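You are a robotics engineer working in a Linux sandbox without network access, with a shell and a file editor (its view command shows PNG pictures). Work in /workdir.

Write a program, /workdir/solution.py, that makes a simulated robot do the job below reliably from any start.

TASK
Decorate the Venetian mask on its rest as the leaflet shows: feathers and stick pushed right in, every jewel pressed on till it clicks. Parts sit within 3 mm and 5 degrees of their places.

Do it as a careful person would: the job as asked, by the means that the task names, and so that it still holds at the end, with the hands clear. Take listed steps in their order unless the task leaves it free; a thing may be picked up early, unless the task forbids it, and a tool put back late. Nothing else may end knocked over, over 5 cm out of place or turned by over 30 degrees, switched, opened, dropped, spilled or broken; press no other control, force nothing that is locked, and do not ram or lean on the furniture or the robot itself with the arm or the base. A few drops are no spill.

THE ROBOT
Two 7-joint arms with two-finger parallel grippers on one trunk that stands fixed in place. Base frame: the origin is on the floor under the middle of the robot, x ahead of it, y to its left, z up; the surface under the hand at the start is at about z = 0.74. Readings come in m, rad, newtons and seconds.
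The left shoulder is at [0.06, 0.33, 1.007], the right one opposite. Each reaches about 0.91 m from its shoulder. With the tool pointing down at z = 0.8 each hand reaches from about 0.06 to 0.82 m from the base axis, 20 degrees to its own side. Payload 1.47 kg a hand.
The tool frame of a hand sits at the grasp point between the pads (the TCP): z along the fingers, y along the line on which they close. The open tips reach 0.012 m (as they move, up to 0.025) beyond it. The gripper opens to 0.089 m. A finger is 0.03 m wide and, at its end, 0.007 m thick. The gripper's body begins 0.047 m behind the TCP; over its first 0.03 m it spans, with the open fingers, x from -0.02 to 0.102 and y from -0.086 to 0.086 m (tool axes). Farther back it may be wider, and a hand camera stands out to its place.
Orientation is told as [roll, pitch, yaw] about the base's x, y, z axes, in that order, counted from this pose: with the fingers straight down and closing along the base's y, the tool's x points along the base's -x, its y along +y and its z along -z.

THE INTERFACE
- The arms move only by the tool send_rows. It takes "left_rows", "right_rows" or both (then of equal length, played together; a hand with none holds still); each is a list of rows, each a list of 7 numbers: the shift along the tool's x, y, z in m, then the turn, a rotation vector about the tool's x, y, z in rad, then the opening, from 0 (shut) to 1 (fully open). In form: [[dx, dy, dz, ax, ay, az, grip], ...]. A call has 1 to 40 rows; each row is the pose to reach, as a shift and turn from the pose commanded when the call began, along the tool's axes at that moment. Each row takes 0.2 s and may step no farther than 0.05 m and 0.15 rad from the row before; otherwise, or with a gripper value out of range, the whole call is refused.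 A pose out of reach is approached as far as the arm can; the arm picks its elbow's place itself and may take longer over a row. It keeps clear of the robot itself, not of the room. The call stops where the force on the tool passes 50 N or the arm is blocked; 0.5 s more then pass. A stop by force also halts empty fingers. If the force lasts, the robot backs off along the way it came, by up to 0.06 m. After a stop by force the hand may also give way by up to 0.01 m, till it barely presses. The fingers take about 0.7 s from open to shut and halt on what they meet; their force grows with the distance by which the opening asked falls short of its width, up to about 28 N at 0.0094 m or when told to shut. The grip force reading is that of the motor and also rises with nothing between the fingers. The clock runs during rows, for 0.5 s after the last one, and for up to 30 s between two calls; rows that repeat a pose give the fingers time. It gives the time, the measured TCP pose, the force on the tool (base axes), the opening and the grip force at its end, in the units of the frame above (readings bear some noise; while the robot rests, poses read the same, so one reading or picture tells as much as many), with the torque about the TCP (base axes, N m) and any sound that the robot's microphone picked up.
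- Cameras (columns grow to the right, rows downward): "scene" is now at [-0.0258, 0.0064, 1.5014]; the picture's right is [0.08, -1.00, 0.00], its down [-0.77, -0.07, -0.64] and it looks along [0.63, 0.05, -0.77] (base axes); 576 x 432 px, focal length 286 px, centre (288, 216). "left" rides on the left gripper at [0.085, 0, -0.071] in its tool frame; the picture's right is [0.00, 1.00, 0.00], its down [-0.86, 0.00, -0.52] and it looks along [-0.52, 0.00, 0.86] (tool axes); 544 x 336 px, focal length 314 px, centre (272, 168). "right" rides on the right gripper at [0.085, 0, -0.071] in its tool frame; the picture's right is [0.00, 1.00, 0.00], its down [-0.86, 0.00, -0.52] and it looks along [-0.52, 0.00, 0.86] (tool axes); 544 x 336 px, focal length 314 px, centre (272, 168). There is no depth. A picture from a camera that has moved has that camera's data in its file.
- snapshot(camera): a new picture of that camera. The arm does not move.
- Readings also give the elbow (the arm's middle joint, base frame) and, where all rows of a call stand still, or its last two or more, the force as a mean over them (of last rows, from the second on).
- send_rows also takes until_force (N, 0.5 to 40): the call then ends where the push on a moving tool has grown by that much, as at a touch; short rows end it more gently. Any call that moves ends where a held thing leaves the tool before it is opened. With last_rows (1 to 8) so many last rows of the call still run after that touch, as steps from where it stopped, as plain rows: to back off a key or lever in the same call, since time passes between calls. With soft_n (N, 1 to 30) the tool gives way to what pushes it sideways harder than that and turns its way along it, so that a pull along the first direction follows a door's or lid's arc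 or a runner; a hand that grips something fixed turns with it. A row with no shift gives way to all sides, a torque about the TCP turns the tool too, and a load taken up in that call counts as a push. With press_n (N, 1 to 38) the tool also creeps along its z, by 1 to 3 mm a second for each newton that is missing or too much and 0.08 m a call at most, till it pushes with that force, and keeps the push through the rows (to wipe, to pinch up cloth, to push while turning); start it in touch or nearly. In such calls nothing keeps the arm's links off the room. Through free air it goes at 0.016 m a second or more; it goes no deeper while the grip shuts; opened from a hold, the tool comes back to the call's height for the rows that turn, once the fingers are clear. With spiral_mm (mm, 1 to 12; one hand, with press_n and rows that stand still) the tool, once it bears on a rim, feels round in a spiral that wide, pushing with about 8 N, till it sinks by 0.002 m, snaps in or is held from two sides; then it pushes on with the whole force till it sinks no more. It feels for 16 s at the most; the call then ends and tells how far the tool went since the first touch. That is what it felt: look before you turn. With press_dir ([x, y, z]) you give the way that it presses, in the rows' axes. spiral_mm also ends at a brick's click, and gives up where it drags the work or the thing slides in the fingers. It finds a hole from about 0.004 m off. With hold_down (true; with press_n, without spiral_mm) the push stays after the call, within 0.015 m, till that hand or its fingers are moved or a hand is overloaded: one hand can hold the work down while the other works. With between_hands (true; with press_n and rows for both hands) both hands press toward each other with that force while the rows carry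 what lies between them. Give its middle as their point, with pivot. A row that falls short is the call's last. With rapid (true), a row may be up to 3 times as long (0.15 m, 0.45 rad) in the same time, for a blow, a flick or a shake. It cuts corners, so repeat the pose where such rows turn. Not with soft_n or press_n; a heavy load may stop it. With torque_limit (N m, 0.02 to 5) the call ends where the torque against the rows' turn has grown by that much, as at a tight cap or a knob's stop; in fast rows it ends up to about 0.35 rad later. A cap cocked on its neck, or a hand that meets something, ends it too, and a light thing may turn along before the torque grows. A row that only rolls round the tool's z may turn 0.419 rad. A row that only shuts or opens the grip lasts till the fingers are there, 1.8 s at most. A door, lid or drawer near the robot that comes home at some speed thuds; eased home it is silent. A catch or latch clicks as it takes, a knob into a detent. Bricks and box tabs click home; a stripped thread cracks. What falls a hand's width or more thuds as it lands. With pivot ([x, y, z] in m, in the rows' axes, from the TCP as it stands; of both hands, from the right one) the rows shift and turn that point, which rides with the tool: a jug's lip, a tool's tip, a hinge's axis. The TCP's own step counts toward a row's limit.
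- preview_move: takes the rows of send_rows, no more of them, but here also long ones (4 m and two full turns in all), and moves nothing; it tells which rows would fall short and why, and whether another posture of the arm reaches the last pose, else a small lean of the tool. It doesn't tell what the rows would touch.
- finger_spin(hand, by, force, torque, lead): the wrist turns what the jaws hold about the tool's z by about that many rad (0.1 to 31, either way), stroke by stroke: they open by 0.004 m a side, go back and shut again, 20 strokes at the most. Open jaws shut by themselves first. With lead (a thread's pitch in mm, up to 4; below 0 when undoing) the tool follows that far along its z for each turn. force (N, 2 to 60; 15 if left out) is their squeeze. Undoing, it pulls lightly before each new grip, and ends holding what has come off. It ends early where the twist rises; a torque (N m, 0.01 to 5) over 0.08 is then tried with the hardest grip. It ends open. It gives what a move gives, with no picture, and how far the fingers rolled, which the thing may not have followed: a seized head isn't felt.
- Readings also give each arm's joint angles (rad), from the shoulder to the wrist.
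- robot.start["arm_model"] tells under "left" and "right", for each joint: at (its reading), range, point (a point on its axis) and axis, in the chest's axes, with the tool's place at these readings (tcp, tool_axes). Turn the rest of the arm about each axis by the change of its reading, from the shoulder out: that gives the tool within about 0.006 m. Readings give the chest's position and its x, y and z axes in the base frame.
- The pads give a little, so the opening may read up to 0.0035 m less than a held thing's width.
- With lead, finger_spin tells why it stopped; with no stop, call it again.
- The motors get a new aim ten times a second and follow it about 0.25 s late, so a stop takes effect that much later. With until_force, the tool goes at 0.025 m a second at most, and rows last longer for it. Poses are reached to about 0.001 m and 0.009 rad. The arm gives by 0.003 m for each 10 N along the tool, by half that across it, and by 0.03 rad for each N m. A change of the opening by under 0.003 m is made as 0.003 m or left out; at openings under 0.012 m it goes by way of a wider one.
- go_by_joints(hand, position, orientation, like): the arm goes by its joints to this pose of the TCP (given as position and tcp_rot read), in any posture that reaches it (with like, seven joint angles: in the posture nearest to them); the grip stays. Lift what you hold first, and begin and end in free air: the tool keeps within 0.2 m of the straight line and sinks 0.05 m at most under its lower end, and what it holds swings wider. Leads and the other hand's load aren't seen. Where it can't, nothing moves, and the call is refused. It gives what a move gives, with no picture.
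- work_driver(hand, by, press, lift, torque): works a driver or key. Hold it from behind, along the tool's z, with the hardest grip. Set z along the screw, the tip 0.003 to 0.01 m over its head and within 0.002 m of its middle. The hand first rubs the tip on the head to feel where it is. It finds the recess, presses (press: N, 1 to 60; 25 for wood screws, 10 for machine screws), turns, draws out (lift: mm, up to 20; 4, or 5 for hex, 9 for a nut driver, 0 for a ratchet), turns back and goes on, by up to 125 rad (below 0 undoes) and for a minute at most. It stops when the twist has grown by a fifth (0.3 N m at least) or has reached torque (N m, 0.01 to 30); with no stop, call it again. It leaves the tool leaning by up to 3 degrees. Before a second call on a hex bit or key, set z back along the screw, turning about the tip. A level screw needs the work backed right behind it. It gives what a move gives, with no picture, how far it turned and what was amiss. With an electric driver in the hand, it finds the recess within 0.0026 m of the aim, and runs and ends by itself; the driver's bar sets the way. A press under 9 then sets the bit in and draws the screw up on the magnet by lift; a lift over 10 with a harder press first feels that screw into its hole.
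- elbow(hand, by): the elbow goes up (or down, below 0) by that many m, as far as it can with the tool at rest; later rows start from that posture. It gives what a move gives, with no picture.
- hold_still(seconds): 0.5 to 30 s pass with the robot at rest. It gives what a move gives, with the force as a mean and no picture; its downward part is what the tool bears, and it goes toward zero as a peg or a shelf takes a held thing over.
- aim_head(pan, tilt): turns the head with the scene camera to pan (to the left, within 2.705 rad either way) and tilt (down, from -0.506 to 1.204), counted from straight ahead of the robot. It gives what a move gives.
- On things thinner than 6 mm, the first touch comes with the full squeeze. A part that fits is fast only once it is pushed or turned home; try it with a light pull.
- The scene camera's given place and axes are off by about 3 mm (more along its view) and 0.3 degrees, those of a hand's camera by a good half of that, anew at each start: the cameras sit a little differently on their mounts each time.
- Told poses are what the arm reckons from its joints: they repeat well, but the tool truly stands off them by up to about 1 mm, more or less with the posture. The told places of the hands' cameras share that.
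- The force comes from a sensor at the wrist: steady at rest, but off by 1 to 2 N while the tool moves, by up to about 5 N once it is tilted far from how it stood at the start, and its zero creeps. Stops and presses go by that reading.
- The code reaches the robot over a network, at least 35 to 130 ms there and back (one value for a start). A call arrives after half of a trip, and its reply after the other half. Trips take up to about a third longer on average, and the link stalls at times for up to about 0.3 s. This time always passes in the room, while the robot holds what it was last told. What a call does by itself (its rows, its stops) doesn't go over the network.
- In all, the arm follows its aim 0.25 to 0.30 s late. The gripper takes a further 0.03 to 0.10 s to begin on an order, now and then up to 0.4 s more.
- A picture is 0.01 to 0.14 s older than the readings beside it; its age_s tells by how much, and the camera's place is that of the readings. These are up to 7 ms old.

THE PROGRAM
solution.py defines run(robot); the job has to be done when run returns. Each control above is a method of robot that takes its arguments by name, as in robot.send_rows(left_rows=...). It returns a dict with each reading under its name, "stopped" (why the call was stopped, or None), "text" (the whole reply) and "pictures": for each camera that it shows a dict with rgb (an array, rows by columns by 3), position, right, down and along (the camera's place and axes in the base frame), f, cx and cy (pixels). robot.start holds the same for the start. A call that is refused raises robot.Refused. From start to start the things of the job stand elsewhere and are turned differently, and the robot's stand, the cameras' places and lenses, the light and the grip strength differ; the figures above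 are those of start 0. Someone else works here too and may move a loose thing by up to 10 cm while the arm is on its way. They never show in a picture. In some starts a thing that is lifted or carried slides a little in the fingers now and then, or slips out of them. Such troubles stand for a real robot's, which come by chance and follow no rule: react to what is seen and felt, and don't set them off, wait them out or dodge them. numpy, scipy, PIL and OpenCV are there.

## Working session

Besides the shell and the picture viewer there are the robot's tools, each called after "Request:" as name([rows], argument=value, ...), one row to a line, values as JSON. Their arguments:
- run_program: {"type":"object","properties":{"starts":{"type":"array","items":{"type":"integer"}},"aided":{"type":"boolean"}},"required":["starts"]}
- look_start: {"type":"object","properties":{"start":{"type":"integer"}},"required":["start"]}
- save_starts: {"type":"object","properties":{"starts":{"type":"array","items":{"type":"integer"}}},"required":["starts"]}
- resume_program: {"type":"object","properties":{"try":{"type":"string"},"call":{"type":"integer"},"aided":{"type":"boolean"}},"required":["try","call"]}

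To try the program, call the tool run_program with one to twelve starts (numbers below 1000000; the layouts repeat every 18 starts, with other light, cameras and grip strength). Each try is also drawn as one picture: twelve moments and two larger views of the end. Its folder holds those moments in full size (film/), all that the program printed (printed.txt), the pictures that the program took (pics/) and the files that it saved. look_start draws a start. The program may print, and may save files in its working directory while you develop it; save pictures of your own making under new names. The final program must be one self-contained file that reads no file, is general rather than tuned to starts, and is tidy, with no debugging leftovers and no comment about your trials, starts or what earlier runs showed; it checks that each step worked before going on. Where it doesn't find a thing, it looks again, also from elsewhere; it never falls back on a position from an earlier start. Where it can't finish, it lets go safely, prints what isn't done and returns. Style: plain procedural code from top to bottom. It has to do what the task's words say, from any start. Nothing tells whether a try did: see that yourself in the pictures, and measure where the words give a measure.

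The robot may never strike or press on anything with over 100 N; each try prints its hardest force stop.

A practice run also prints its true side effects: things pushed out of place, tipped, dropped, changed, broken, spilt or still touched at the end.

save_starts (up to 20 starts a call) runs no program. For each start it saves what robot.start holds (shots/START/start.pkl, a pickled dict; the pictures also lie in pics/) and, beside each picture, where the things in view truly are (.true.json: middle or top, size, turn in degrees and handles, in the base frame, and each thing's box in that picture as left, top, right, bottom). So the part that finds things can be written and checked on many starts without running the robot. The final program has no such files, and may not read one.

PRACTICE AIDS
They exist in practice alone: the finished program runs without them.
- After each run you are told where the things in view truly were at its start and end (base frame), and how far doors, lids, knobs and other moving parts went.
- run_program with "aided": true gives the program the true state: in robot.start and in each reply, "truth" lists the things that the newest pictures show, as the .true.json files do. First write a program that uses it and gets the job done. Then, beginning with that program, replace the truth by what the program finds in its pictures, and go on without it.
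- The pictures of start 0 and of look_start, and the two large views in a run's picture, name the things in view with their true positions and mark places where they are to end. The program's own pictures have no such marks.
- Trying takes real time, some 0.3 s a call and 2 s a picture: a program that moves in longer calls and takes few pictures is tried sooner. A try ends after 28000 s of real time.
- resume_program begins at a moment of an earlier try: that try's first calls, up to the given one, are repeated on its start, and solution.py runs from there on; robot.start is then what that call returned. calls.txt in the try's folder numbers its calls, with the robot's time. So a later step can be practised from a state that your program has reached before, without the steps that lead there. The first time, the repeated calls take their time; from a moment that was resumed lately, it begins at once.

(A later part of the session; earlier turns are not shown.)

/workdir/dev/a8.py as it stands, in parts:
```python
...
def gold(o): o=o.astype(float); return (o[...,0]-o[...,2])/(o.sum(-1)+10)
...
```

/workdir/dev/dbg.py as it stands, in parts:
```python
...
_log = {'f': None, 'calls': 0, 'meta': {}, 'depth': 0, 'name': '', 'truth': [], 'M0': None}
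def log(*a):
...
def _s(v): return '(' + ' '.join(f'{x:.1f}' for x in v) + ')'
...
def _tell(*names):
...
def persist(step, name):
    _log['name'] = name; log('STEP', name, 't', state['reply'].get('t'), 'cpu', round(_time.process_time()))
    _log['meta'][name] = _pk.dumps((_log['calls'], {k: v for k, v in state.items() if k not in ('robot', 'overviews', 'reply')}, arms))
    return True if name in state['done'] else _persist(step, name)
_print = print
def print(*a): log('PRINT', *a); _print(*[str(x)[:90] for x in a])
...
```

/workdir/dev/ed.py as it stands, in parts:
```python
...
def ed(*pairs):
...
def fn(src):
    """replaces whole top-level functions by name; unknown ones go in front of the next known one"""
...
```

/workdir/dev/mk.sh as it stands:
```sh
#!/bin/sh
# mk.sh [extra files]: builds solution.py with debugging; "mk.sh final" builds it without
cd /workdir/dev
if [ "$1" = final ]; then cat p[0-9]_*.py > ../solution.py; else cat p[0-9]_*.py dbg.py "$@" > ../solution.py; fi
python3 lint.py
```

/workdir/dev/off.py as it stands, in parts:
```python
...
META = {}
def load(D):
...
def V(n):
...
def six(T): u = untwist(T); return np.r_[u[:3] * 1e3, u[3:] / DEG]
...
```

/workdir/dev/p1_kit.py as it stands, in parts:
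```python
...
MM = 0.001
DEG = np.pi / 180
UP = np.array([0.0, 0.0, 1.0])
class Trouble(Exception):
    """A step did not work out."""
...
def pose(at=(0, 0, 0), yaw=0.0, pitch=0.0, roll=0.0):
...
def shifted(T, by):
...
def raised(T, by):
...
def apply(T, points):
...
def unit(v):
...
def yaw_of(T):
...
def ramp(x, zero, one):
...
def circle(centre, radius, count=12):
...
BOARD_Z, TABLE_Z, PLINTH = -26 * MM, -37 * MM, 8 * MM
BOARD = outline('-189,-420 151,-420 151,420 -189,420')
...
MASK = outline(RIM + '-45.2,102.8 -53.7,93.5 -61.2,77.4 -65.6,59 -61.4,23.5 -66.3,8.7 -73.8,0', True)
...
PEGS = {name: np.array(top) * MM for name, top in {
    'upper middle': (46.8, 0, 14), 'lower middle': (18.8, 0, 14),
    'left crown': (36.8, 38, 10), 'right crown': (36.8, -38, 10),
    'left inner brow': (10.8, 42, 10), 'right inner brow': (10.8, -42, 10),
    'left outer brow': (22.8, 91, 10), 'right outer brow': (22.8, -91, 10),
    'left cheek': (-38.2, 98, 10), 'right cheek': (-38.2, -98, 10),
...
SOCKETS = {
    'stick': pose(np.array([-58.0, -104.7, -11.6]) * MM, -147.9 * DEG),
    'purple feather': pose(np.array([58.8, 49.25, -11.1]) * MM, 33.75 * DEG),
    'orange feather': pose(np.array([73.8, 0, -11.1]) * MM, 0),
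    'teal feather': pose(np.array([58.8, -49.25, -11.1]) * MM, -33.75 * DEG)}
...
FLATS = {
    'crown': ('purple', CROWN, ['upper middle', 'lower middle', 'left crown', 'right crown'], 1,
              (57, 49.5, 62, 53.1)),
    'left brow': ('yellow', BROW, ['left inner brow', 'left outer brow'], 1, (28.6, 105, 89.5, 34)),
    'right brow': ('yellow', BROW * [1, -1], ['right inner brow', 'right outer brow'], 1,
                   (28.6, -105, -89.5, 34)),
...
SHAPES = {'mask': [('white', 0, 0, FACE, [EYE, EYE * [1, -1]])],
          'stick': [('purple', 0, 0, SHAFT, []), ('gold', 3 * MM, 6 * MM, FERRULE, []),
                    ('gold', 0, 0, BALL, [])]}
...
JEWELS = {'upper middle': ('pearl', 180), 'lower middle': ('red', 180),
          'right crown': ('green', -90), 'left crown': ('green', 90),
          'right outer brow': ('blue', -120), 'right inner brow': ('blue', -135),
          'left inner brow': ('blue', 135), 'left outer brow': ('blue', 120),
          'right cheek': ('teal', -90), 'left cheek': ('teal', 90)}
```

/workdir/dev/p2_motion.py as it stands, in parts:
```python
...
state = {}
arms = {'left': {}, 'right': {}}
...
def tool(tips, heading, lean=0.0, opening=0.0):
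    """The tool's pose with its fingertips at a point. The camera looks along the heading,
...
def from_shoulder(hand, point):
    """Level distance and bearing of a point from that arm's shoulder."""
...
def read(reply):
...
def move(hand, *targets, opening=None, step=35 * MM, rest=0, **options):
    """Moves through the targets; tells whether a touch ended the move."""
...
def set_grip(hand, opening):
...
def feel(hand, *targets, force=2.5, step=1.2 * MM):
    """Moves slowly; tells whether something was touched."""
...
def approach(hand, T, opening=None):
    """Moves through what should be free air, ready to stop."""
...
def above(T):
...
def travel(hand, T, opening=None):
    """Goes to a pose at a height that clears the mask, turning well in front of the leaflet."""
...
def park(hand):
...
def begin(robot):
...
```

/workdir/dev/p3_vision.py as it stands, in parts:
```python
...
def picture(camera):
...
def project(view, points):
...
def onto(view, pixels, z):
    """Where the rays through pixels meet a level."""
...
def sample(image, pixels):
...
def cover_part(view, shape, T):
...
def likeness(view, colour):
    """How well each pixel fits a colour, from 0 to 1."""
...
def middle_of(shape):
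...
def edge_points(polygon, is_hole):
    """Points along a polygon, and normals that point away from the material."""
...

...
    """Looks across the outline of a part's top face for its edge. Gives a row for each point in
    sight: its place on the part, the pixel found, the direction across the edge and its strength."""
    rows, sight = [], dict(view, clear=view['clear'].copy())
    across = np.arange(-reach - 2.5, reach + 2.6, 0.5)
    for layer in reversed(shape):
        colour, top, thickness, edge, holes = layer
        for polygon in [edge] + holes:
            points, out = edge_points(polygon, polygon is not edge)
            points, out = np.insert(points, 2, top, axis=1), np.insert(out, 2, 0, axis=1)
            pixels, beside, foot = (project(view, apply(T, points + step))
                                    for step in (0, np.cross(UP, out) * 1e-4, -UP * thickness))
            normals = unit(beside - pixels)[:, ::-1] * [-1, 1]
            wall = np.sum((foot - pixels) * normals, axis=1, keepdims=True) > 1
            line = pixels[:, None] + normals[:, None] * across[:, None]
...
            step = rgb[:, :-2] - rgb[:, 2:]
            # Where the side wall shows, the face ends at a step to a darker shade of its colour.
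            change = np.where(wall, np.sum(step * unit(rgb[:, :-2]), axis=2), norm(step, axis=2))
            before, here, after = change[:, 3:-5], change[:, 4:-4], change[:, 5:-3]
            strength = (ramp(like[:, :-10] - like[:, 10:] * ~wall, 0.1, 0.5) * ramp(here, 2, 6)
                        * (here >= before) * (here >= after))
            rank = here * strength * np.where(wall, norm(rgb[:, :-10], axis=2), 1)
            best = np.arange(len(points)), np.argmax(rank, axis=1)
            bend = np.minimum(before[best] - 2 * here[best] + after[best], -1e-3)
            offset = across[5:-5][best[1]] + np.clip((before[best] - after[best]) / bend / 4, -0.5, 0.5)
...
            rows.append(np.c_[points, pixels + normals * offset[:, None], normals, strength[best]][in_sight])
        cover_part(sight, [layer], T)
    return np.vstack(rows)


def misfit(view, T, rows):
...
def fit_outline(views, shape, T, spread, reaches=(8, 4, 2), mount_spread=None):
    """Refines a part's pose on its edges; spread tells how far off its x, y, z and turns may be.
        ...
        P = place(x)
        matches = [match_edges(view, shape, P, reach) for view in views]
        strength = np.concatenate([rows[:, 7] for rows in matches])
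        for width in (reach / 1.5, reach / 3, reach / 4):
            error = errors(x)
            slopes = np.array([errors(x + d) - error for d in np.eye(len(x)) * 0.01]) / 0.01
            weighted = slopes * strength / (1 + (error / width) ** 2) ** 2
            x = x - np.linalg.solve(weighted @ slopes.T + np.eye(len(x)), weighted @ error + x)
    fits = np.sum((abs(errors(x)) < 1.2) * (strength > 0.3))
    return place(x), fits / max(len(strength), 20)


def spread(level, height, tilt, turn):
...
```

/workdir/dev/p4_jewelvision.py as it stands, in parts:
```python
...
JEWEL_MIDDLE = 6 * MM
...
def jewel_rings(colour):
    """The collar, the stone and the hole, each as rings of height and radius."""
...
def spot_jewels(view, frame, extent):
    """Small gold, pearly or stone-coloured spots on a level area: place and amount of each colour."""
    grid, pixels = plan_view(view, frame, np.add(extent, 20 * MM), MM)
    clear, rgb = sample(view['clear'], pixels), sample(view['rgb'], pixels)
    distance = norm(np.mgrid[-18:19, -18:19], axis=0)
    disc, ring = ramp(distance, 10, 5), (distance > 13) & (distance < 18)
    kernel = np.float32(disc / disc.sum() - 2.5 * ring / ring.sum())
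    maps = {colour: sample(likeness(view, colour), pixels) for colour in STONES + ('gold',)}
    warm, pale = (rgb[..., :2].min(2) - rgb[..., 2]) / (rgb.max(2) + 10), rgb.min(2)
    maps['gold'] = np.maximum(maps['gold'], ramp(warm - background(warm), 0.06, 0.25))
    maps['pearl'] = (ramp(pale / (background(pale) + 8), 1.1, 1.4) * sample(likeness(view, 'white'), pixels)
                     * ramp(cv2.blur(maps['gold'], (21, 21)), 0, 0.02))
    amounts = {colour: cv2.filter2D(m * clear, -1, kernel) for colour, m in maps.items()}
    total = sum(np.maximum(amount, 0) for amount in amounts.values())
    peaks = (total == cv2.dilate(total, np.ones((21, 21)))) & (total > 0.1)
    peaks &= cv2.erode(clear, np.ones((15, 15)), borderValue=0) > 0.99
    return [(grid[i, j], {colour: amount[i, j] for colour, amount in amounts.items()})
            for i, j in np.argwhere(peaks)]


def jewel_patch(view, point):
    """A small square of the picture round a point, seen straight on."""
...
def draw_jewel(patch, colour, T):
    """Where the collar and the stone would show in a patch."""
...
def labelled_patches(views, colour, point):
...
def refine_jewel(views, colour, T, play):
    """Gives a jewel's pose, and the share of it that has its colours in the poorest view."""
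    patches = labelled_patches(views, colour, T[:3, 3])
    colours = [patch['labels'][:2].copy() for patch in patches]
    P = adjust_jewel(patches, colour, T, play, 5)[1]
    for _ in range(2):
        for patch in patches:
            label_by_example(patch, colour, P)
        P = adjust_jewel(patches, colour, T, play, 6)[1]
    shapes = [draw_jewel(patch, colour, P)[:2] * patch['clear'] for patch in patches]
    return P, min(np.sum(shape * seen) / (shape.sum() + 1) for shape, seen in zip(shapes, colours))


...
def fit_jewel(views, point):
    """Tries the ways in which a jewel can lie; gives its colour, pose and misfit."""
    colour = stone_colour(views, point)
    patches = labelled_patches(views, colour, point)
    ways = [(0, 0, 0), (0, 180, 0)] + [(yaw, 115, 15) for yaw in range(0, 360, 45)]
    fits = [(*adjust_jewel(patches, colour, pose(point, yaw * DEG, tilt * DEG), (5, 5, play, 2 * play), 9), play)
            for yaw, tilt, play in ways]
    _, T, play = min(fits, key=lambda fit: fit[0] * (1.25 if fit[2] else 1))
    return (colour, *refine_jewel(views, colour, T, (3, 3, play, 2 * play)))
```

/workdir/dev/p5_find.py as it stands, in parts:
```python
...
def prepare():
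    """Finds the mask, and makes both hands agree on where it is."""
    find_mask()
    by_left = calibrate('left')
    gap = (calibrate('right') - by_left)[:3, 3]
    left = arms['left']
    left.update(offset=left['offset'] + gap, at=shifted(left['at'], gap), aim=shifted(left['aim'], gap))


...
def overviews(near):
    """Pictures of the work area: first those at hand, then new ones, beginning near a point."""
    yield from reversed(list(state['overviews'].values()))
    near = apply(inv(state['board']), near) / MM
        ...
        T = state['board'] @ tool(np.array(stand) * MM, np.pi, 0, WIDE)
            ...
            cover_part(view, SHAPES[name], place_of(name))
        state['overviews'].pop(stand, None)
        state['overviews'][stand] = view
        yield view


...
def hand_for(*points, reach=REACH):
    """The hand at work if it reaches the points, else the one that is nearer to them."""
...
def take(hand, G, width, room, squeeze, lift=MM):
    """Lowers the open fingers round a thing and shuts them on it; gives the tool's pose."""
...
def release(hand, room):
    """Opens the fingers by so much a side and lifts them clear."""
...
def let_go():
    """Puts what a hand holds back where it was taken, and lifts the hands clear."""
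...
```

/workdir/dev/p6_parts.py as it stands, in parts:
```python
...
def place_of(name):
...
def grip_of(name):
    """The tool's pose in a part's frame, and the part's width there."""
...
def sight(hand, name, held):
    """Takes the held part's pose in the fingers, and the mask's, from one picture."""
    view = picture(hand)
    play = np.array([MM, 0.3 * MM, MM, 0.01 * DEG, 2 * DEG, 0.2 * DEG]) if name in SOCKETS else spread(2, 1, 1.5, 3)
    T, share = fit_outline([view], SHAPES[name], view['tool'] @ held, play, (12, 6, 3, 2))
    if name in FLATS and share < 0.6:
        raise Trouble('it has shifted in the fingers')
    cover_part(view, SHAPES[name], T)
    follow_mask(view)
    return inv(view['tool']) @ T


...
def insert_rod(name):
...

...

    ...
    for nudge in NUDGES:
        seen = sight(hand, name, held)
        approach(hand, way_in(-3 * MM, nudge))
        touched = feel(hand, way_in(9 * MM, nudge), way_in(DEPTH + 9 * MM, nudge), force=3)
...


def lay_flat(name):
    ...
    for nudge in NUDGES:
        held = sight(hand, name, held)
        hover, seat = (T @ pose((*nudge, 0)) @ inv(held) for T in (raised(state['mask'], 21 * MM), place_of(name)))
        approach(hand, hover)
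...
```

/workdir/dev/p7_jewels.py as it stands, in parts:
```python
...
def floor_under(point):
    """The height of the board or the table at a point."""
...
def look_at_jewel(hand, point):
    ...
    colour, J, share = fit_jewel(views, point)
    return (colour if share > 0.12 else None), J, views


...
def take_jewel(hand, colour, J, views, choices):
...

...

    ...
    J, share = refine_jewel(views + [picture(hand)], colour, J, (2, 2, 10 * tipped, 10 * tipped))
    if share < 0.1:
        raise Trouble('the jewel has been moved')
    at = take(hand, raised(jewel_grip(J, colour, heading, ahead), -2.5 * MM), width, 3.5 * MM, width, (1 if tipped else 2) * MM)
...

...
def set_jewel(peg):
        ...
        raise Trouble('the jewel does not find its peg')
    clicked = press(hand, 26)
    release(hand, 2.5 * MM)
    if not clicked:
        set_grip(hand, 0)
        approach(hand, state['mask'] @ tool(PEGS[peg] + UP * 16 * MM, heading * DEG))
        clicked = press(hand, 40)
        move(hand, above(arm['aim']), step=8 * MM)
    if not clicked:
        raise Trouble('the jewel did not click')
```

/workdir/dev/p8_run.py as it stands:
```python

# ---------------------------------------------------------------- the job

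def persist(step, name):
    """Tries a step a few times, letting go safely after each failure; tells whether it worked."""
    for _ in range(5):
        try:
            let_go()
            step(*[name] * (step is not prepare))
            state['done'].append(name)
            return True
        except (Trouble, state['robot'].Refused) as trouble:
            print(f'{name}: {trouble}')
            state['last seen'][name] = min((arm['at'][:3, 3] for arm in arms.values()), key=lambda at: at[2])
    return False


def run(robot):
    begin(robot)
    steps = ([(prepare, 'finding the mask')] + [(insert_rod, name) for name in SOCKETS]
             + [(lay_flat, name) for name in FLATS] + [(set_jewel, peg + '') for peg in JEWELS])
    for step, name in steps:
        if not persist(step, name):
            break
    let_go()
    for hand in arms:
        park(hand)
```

View /workdir/pics/a.png

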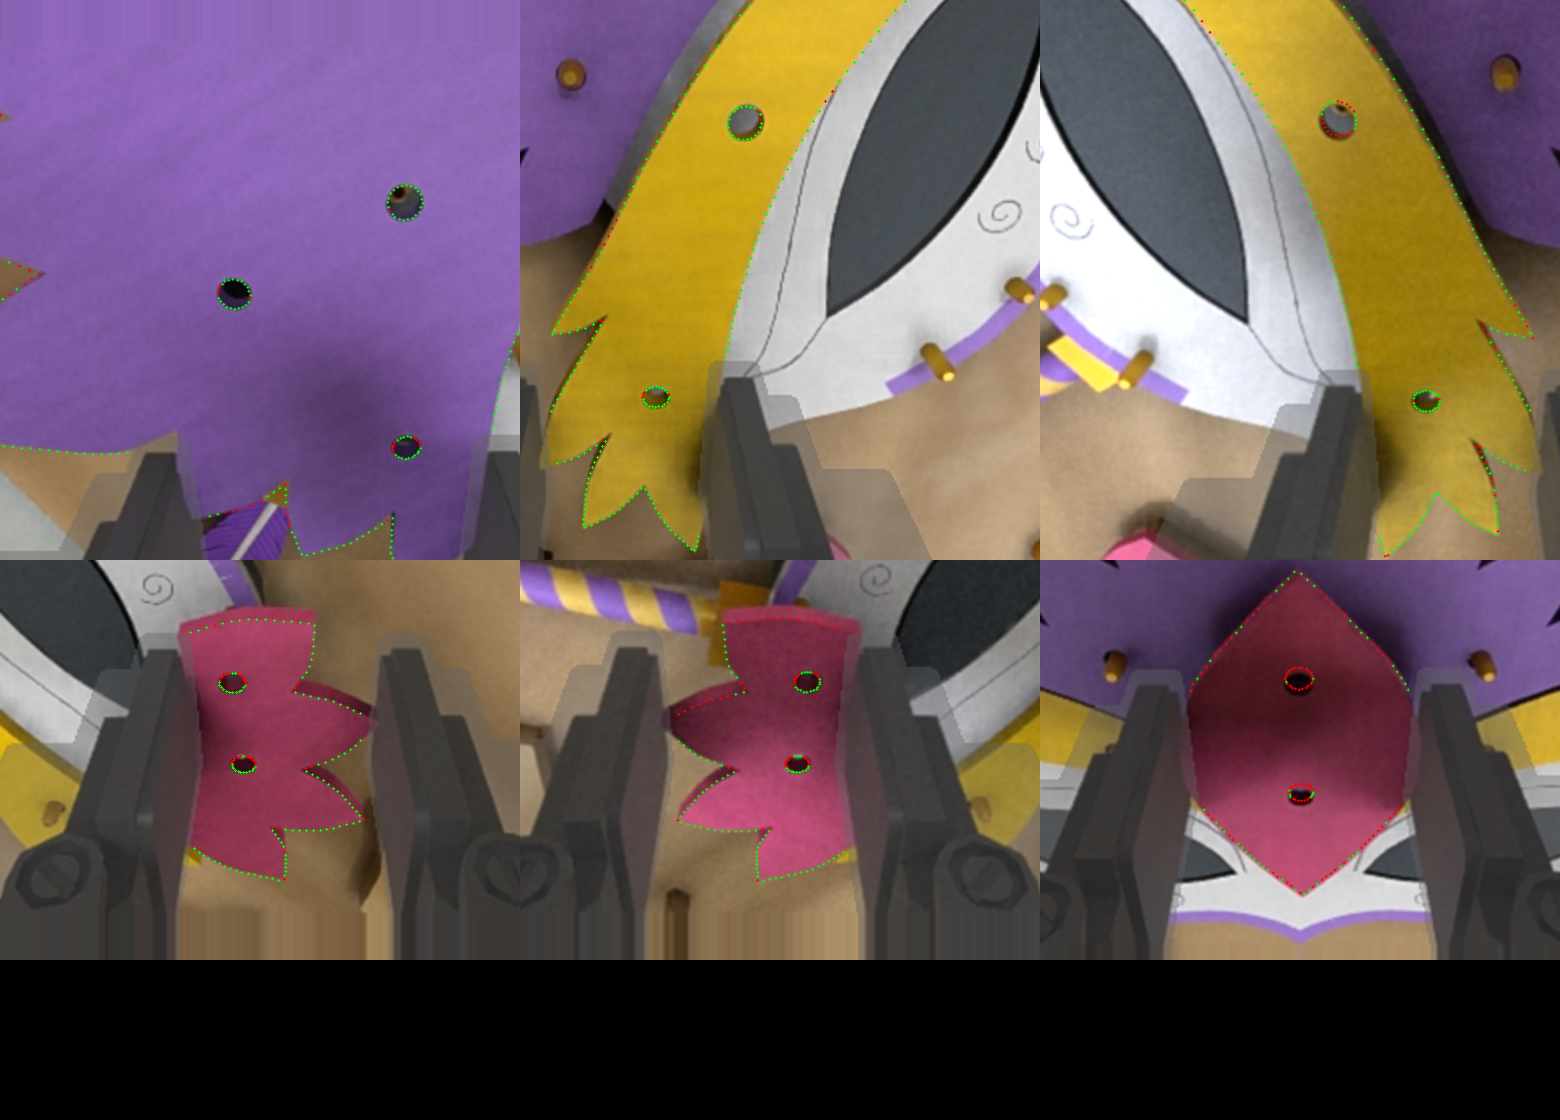

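```bash
cd /workdir/dev; python3 - <<'E'
from ed import *
fn('''
def match_edges(view, shape, T, reach):
    """Looks across a part's outline for its edge. Gives a row for each point in sight: its place
    on the part, the pixel found, the direction across the edge and a weight."""
    rows, sight = [], dict(view, clear=view['clear'].copy())
    across = np.arange(-reach - 2.5, reach + 2.6, 0.5)
    for layer in reversed(shape):
        colour, top, thickness, edge, holes = layer
        for polygon in [edge] + holes:
            points, out = edge_points(polygon, polygon is not edge)
            points, out = np.insert(points, 2, top, axis=1), np.insert(out, 2, 0, axis=1)
            pixels, beside, foot = (project(view, apply(T, points + step))
                                    for step in (0, np.cross(UP, out) * 1e-4, -UP * thickness))
            normals = unit(beside - pixels)[:, ::-1] * [-1, 1]
            wall = np.sum((foot - pixels) * normals, axis=1)
            line = pixels[:, None] + normals[:, None] * across[:, None]
            like, rgb = sample(likeness(view, colour), line), sample(view['rgb'], line)
            change = norm(rgb[:, :-2] - rgb[:, 2:], axis=2)
            before, here, after = change[:, 3:-5], change[:, 4:-4], change[:, 5:-3]
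            strength = (ramp(like[:, :-10] - like[:, 10:] * (wall < 1)[:, None], 0.1, 0.5)
                        * ramp(here, 2, 6) * (here >= before) * (here >= after))
            best = np.arange(len(points)), np.argmax(here * strength, axis=1)
            bend = np.minimum(before[best] - 2 * here[best] + after[best], -1e-3)
            offset = across[5:-5][best[1]] + np.clip((before[best] - after[best]) / bend / 4, -0.5, 0.5)
            # Where the side wall shows, the edge found may be its top or its foot.
            points[:, 2] -= thickness * ((wall > 0) & (offset > wall / 2))
            weight = strength[best] * np.where(wall < 1, 1, 0.4 if reach < 3 else 0.1)
            in_sight = sample(sight['clear'], line[:, abs(across) <= 2]).min(1) > 0.99
            rows.append(np.c_[points, pixels + normals * offset[:, None], normals, weight][in_sight])
        cover_part(sight, [layer], T)
    return np.vstack(rows)
''')
ed("(strength > 0.3))","(strength > 0.15))")
E
cat > c1.py <<'E'
exec(open('/workdir/dev/off.py').read())
load('019*'); ims=[]
for n,d in META.items():
    name=d['name']
    if name not in FLATS: continue
    sh=SHAPES[name]; mm=pose(middle_of(sh)[0])
    if d['where']=='sight' and n<214:
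        v=V(n); T0=v['tool']@inv(grip_of(name)[0]); o=[]
        for sp in (spread(2,1,1.5,3),spread(2,.1,.1,3)):
            T,q=fit_outline([v],sh,T0,sp,(12,6,3,2)); o+=[np.round(six(inv(T0@mm)@T@mm),1),round(q,2)]
        print('held',name,*o)
    if d['where']=='look_at_part' and n+2 in META:
        vs=[V(n),V(n+2)]; T0=raised(vs[1]['tool']@inv(grip_of(name)[0]),-.024)
        T,q=fit_outline(vs,sh,T0,spread(3,5,3,3),(8,4,2,2)); print('look',name,np.round(six(inv(state['board'])@T@mm),1),round(q,2))
    if d['where']=='check_part':
        v=V(n); T,q=fit_outline([v],sh,place_of(name),spread(2,2,2,2),(8,4,2,2)); print('check',name,np.round(six(inv(place_of(name)@mm)@T@mm),1),round(q,2))
def shares(vs,c,T):
    ps=labelled_patches(vs,c,T[:3,3]); return [np.round([np.sum(s*l)/(s.sum()+1) for s,l in zip(draw_jewel(p,c,T)[:2],p['labels'])],2) for p in ps]
for n,p in ((230,(-178.9,179.2,-20.4)),(234,(-174.4,284.1,-20.5)),(270,(-145.5,-251.7,-22)),(293,(-144.5,-252.3,-19)),(287,(-146.3,-352.8,-21))):
    vs=[V(n-2),V(n)]; c,T,q=fit_jewel(vs,apply(state['board'],np.array(p)*MM)); 
    if n==234: vs.append(V(237))
    print(n,c,round(q,2),*shares(vs,c,T),[np.round([np.median(sample(ch,pp['pixels'])[draw_jewel(pp,c,T)[0]>.8]) for ch in v['hsv']],2) for v in vs for pp in [jewel_patch(v,T[:3,3])]])
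E
python3 c1.py
```

```text
look crown [ 87.7 329.6 -13.6   0.1  -0.2  -0.7] 0.97
held crown [-0.  -0.  -0.3  0.1 -0.   0.6] 0.9 [-0.1 -0.1 -0.1  0.   0.   0.6] 0.89
check crown [ 0.3  0.4  0.6  0.1 -0.3 -0.1] 0.94
look left brow [-31.2 335.7 -15.    0.6  -0.   -0.6] 0.98
held left brow [-0.   0.2  0.2 -0.  -0.2 -0.1] 0.97 [-0.   0.3  0.   0.  -0.  -0.1] 0.96
check left brow [ 0.3  0.1 -1.2  0.8 -0.6  0. ] 0.97
look right brow [ -52.4 -334.7  -13.5    0.1    0.3   -0.2] 0.97
held right brow [ 0.6  0.  -0.9 -0.7  0.3 -0.3] 0.96 [ 0.7  0.5 -0.   0.   0.  -0.5] 0.87
check right brow [-0.3 -0.9 -0.1 -0.4 -0.1  0.4] 0.91
look left frill [ -9.4 205.2 -14.6   0.4  -0.1  -0.6] 0.94
held left frill [-0.5  0.2  0.4 -0.4  0.2  0.8] 0.81 [-0.3  0.5 -0.  -0.   0.   0.8] 0.8
check left frill [-0.4 -0.   0.1  0.   0.2  1.8] 0.94
look right frill [ -52.7 -204.6  -14.2    0.1   -0.1   -0.1] 0.94
held right frill [ 0.1 -0.4 -0.1  0.2  0.1 -0.3] 0.79 [ 0.  -0.3 -0.   0.   0.  -0.4] 0.79
check right frill [-0.   0.5 -0.  -0.1  0.2 -1. ] 0.93
look petal [ 90.3 197.2 -13.8   0.2  -0.2  -0.5] 0.99
held petal [-0.2 -0.   0.3 -0.6 -0.3  0.4] 0.74 [-0.4 -0.1  0.  -0.  -0.   0.4] 0.74
check petal [-0.6 -0.6 -0.2  0.2  0.9  0.2] 0.88
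230 blue 0.53 [0.57 0.66] [0.56 0.51] [array([35.39,  0.86, 78.65], dtype=float32), array([34.7 ,  0.85, 70.04], dtype=float32)]
234 pearl 0.33 [0.68 0.27] [0.66 0.13] [0.76 0.  ] [array([35.23,  0.85, 85.55], dtype=float32), array([35.58,  0.86, 74.25], dtype=float32), array([34.74,  0.9 , 70.61], dtype=float32)]
270 pearl 0.18 [0.18 0.  ] [0.25 0.  ] [array([31.59,  0.44, 64.14], dtype=float32), array([32.71,  0.55, 57.93], dtype=float32)]
293 pearl 0.16 [0.6 0. ] [0.29 0.08] [array([33.13,  0.69, 50.06], dtype=float32), array([32.08,  0.63, 58.09], dtype=float32)]
287 pearl 0.12 [0.13 0.  ] [0.19 0.  ] [array([31.67,  0.37, 68.03], dtype=float32), array([32.79,  0.5 , 68.04], dtype=float32)]
```

```bash
cd /workdir/dev; python3 - <<'E'
from ed import *
ed("""    \"\"\"Gives a jewel's pose, and the share of it that has its colours in the poorest view.\"\"\"
""","""    \"\"\"Gives a jewel's pose, and the share of its collar that is gold in the poorest view.\"\"\"
""",
"    colours = [patch['labels'][:2].copy() for patch in patches]\n","    golds = [patch['labels'][0].copy() for patch in patches]\n",
"""    shapes = [draw_jewel(patch, colour, P)[:2] * patch['clear'] for patch in patches]
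    return P, min(np.sum(shape * seen) / (shape.sum() + 1) for shape, seen in zip(shapes, colours))
""","""    collars = [(draw_jewel(patch, colour, P)[0] > 0.8) & patch['clear'] for patch in patches]
    return P, min(gold[collar].sum() / (collar.sum() + 1) for gold, collar in zip(golds, collars))
""",
"gives its colour, pose and misfit","gives its colour, pose and share of gold",
"(colour if share > 0.12 else None)","(colour if share > 0.5 else None)",
"    if share < 0.1:\n","    if share < 0.4:\n",
"""        view = picture(hand)
        for name in set(state['done']) & set(SOCKETS):
            cover_part(view, SHAPES[name], place_of(name))
        state['overviews'].pop(stand, None)
        state['overviews'][stand] = view
        yield view
""","""        state['overviews'].pop(stand, None)
        state['overviews'][stand] = picture(hand)
        yield state['overviews'][stand]
""",
"else spread(2, 1, 1.5, 3)","else spread(2, 0.3, 1, 3)",
"        held = sight(hand, name, held)\n        hover, seat = (T @ pose((*nudge, 0)) @ inv(held)","        seen = sight(hand, name, held)\n        hover, seat = (T @ pose((*nudge, 0)) @ inv(seen)",
"""    by_left = calibrate('left')
    gap = (calibrate('right') - by_left)[:3, 3]
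""","""    by_left, by_right = calibrate('left'), calibrate('right')
    state['mask'] = state['board'] = pose(by_right[:3, 3], (yaw_of(by_left) + yaw_of(by_right)) / 2)
    gap = (by_right - by_left)[:3, 3]
""")
fn('''
def work_outlines():
    """The outlines of the mask and of the parts on it."""
    edges = [(state['mask'], MASK)] + [(place_of(name), layer[3]) for name in state['done']
                                       for layer in SHAPES.get(name, [])]
    return [apply(T, np.insert(edge_points(edge, False)[0], 2, 0, axis=1)) for T, edge in edges]


def loose_jewels(view):
    """Spots in a picture that may be jewels, off the mask."""
    level = state['board'][2, 3] + (BOARD_Z + TABLE_Z) / 2 + JEWEL_MIDDLE
    area = pose(onto(view, view['middle'], level), yaw_of(state['board']))
    size = view['at'][2, 3] - level
    work = [np.float32(project(view, edge)) for edge in work_outlines()]
    spots = []
    for point, amounts in spot_jewels(view, area, (0.6 * size, 1.1 * size)):
        pixel = project(view, point)
        point = onto(view, pixel, floor_under(point) + JEWEL_MIDDLE)
        x, y, _ = apply(inv(state['board']), point)
        if -0.24 < x < 0.19 and abs(y) < 0.5 and all(cv2.pointPolygonTest(edge, pixel, True) < -4 for edge in work):
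            spots.append((point, amounts))
    return spots


def obstacles(views, J):
    """Points that the fingers have to keep clear of: other jewels, the mask, the board's edge."""
    points = [circle(spot[:2], 8 * MM) for view in views for spot, _ in loose_jewels(view)
              if norm((spot - J[:3, 3])[:2]) > 11 * MM] + [edge[:, :2] for edge in work_outlines()]
    if J[2, 3] < state['board'][2, 3] + BOARD_Z:
        points.append(apply(state['board'], np.insert(edge_points(BOARD, False)[0], 2, 0, axis=1))[:, :2])
    return np.insert(np.vstack(points), 2, 0, axis=1)


def press(hand, force):
    """Presses down; tells whether a click was heard. The arm gives outward under such a load, so
    the command leans toward the shoulder."""
    arm = arms[hand]
    bearing = from_shoulder(hand, arm['at'][:3, 3])[1]
    way = -UP - 0.35 * pose(yaw=bearing)[:3, 0]
    stopped = feel(hand, shifted(arm['aim'], way * force * 1.1 * MM), force=force, step=1.5 * MM)
    clicked = any(sound in str(state['reply'].get('heard')) for sound in ('snap', 'click'))
    if not stopped:
        move(hand, arm['at'], step=5 * MM)
    return clicked
''')
ed("""    clicked = press(hand, 26)
    release(hand, 2.5 * MM)
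    if not clicked:
        set_grip(hand, 0)
        approach(hand, state['mask'] @ tool(PEGS[peg] + UP * 16 * MM, heading * DEG))
        clicked = press(hand, 40)
        move(hand, above(arm['aim']), step=8 * MM)
""","""    clicked = press(hand, 28)
    release(hand, 2.5 * MM)
    if not clicked:
        top = state['mask'] @ tool(PEGS[peg] + UP * jewel_rings(colour)[1][-1, 0], heading * DEG)
        set_grip(hand, 0)
        approach(hand, raised(top, 9 * MM))
        feel(hand, raised(top, -6 * MM))
        clicked = press(hand, 39) or arm['at'][2, 3] < top[2, 3] + 1.7 * MM
        move(hand, above(arm['aim']), step=8 * MM)
""",
"& (total > 0.1)","& (total > 0.15)")
open('p6_parts.py','a').write('''

def push_home(name):
    """Pushes a feather or the stick right in once more, since they creep out when the mask is worked on."""
    if name == 'stick':
        grip, width = tool((75 * MM, 0, -5 * MM), 0, 0, 8.5 * MM), 8.5 * MM
    else:
        grip, width = tool((98 * MM, 0, -4 * MM), 0, -10 * DEG, 28.8 * MM), 28.8 * MM
    hand = hand_for((place_of(name) @ grip)[:3, 3], reach=0)
    travel(hand, raised(place_of(name) @ grip, 30 * MM), width + 20 * MM)
    take(hand, place_of(name) @ grip, width, 6 * MM, 4 * MM)
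    touched = feel(hand, shifted(arms[hand]['aim'], -12 * MM * place_of(name)[:3, 0]), force=2, step=0.7 * MM)
    release(hand, 5 * MM)
    if not touched:
        raise Trouble('it was not felt to reach the end of its socket')
''')
open('p8_run.py','w').write('''

# ---------------------------------------------------------------- the job

def persist(step, name):
    """Tries a step a few times, letting go safely after each failure; tells whether it worked."""
    for _ in range(5):
        try:
            let_go()
            step(*[name] * (step is not prepare))
            state['done'].append(name)
            return True
        except (Trouble, state['robot'].Refused) as trouble:
            print(f'{name}: {trouble}')
            state['last seen'][name] = min((arm['at'][:3, 3] for arm in arms.values()), key=lambda at: at[2])
    return False


def run(robot):
    begin(robot)
    steps = ([(prepare, 'finding the mask')] + [(insert_rod, name) for name in SOCKETS]
             + [(lay_flat, name) for name in FLATS] + [(set_jewel, peg) for peg in JEWELS]
             + [(push_home, name) for name in list(SOCKETS)[1:] + ['stick']])
    for step, name in steps:
        if name == 'upper middle':
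            state['overviews'].clear()
        if not persist(step, name):
            break
    let_go()
    for hand in arms:
        park(hand)
''')
ed("""    _log['meta'][name] = _pk""","""    if step is push_home and name == 'purple feather':
        for h in arms: park(h)
        picture('scene'); log('BEFORE PUSH'); _tell('feather', 'stick', 'card mask', 'board')
    _log['meta'][name + '2' * (step is push_home)] = _pk""",
"True if name in state['done'] else","True if state['done'].count(name) > (step is push_home) else")
E
cat > x2.py <<'E'
_cal = calibrate
def calibrate(hand):
    M = _cal(hand); arm = arms[hand]; A = arm['aim']; d, b = from_shoulder(hand, A[:3, 3]); R = pose(yaw=b)[:3, :3]
    for k in (0, .35):
        move(hand, shifted(A, (-UP - k * R[:, 0]) * 9 * MM), step=5 * MM, rest=1); log('STIFF', hand, round(d, 3), k, _s(arm['force'] @ R))
    move(hand, raised(A, 3 * MM))
    return M
E
./mk.sh x2.py
```

```text
unused ['PLINTH']
1353 lines
```

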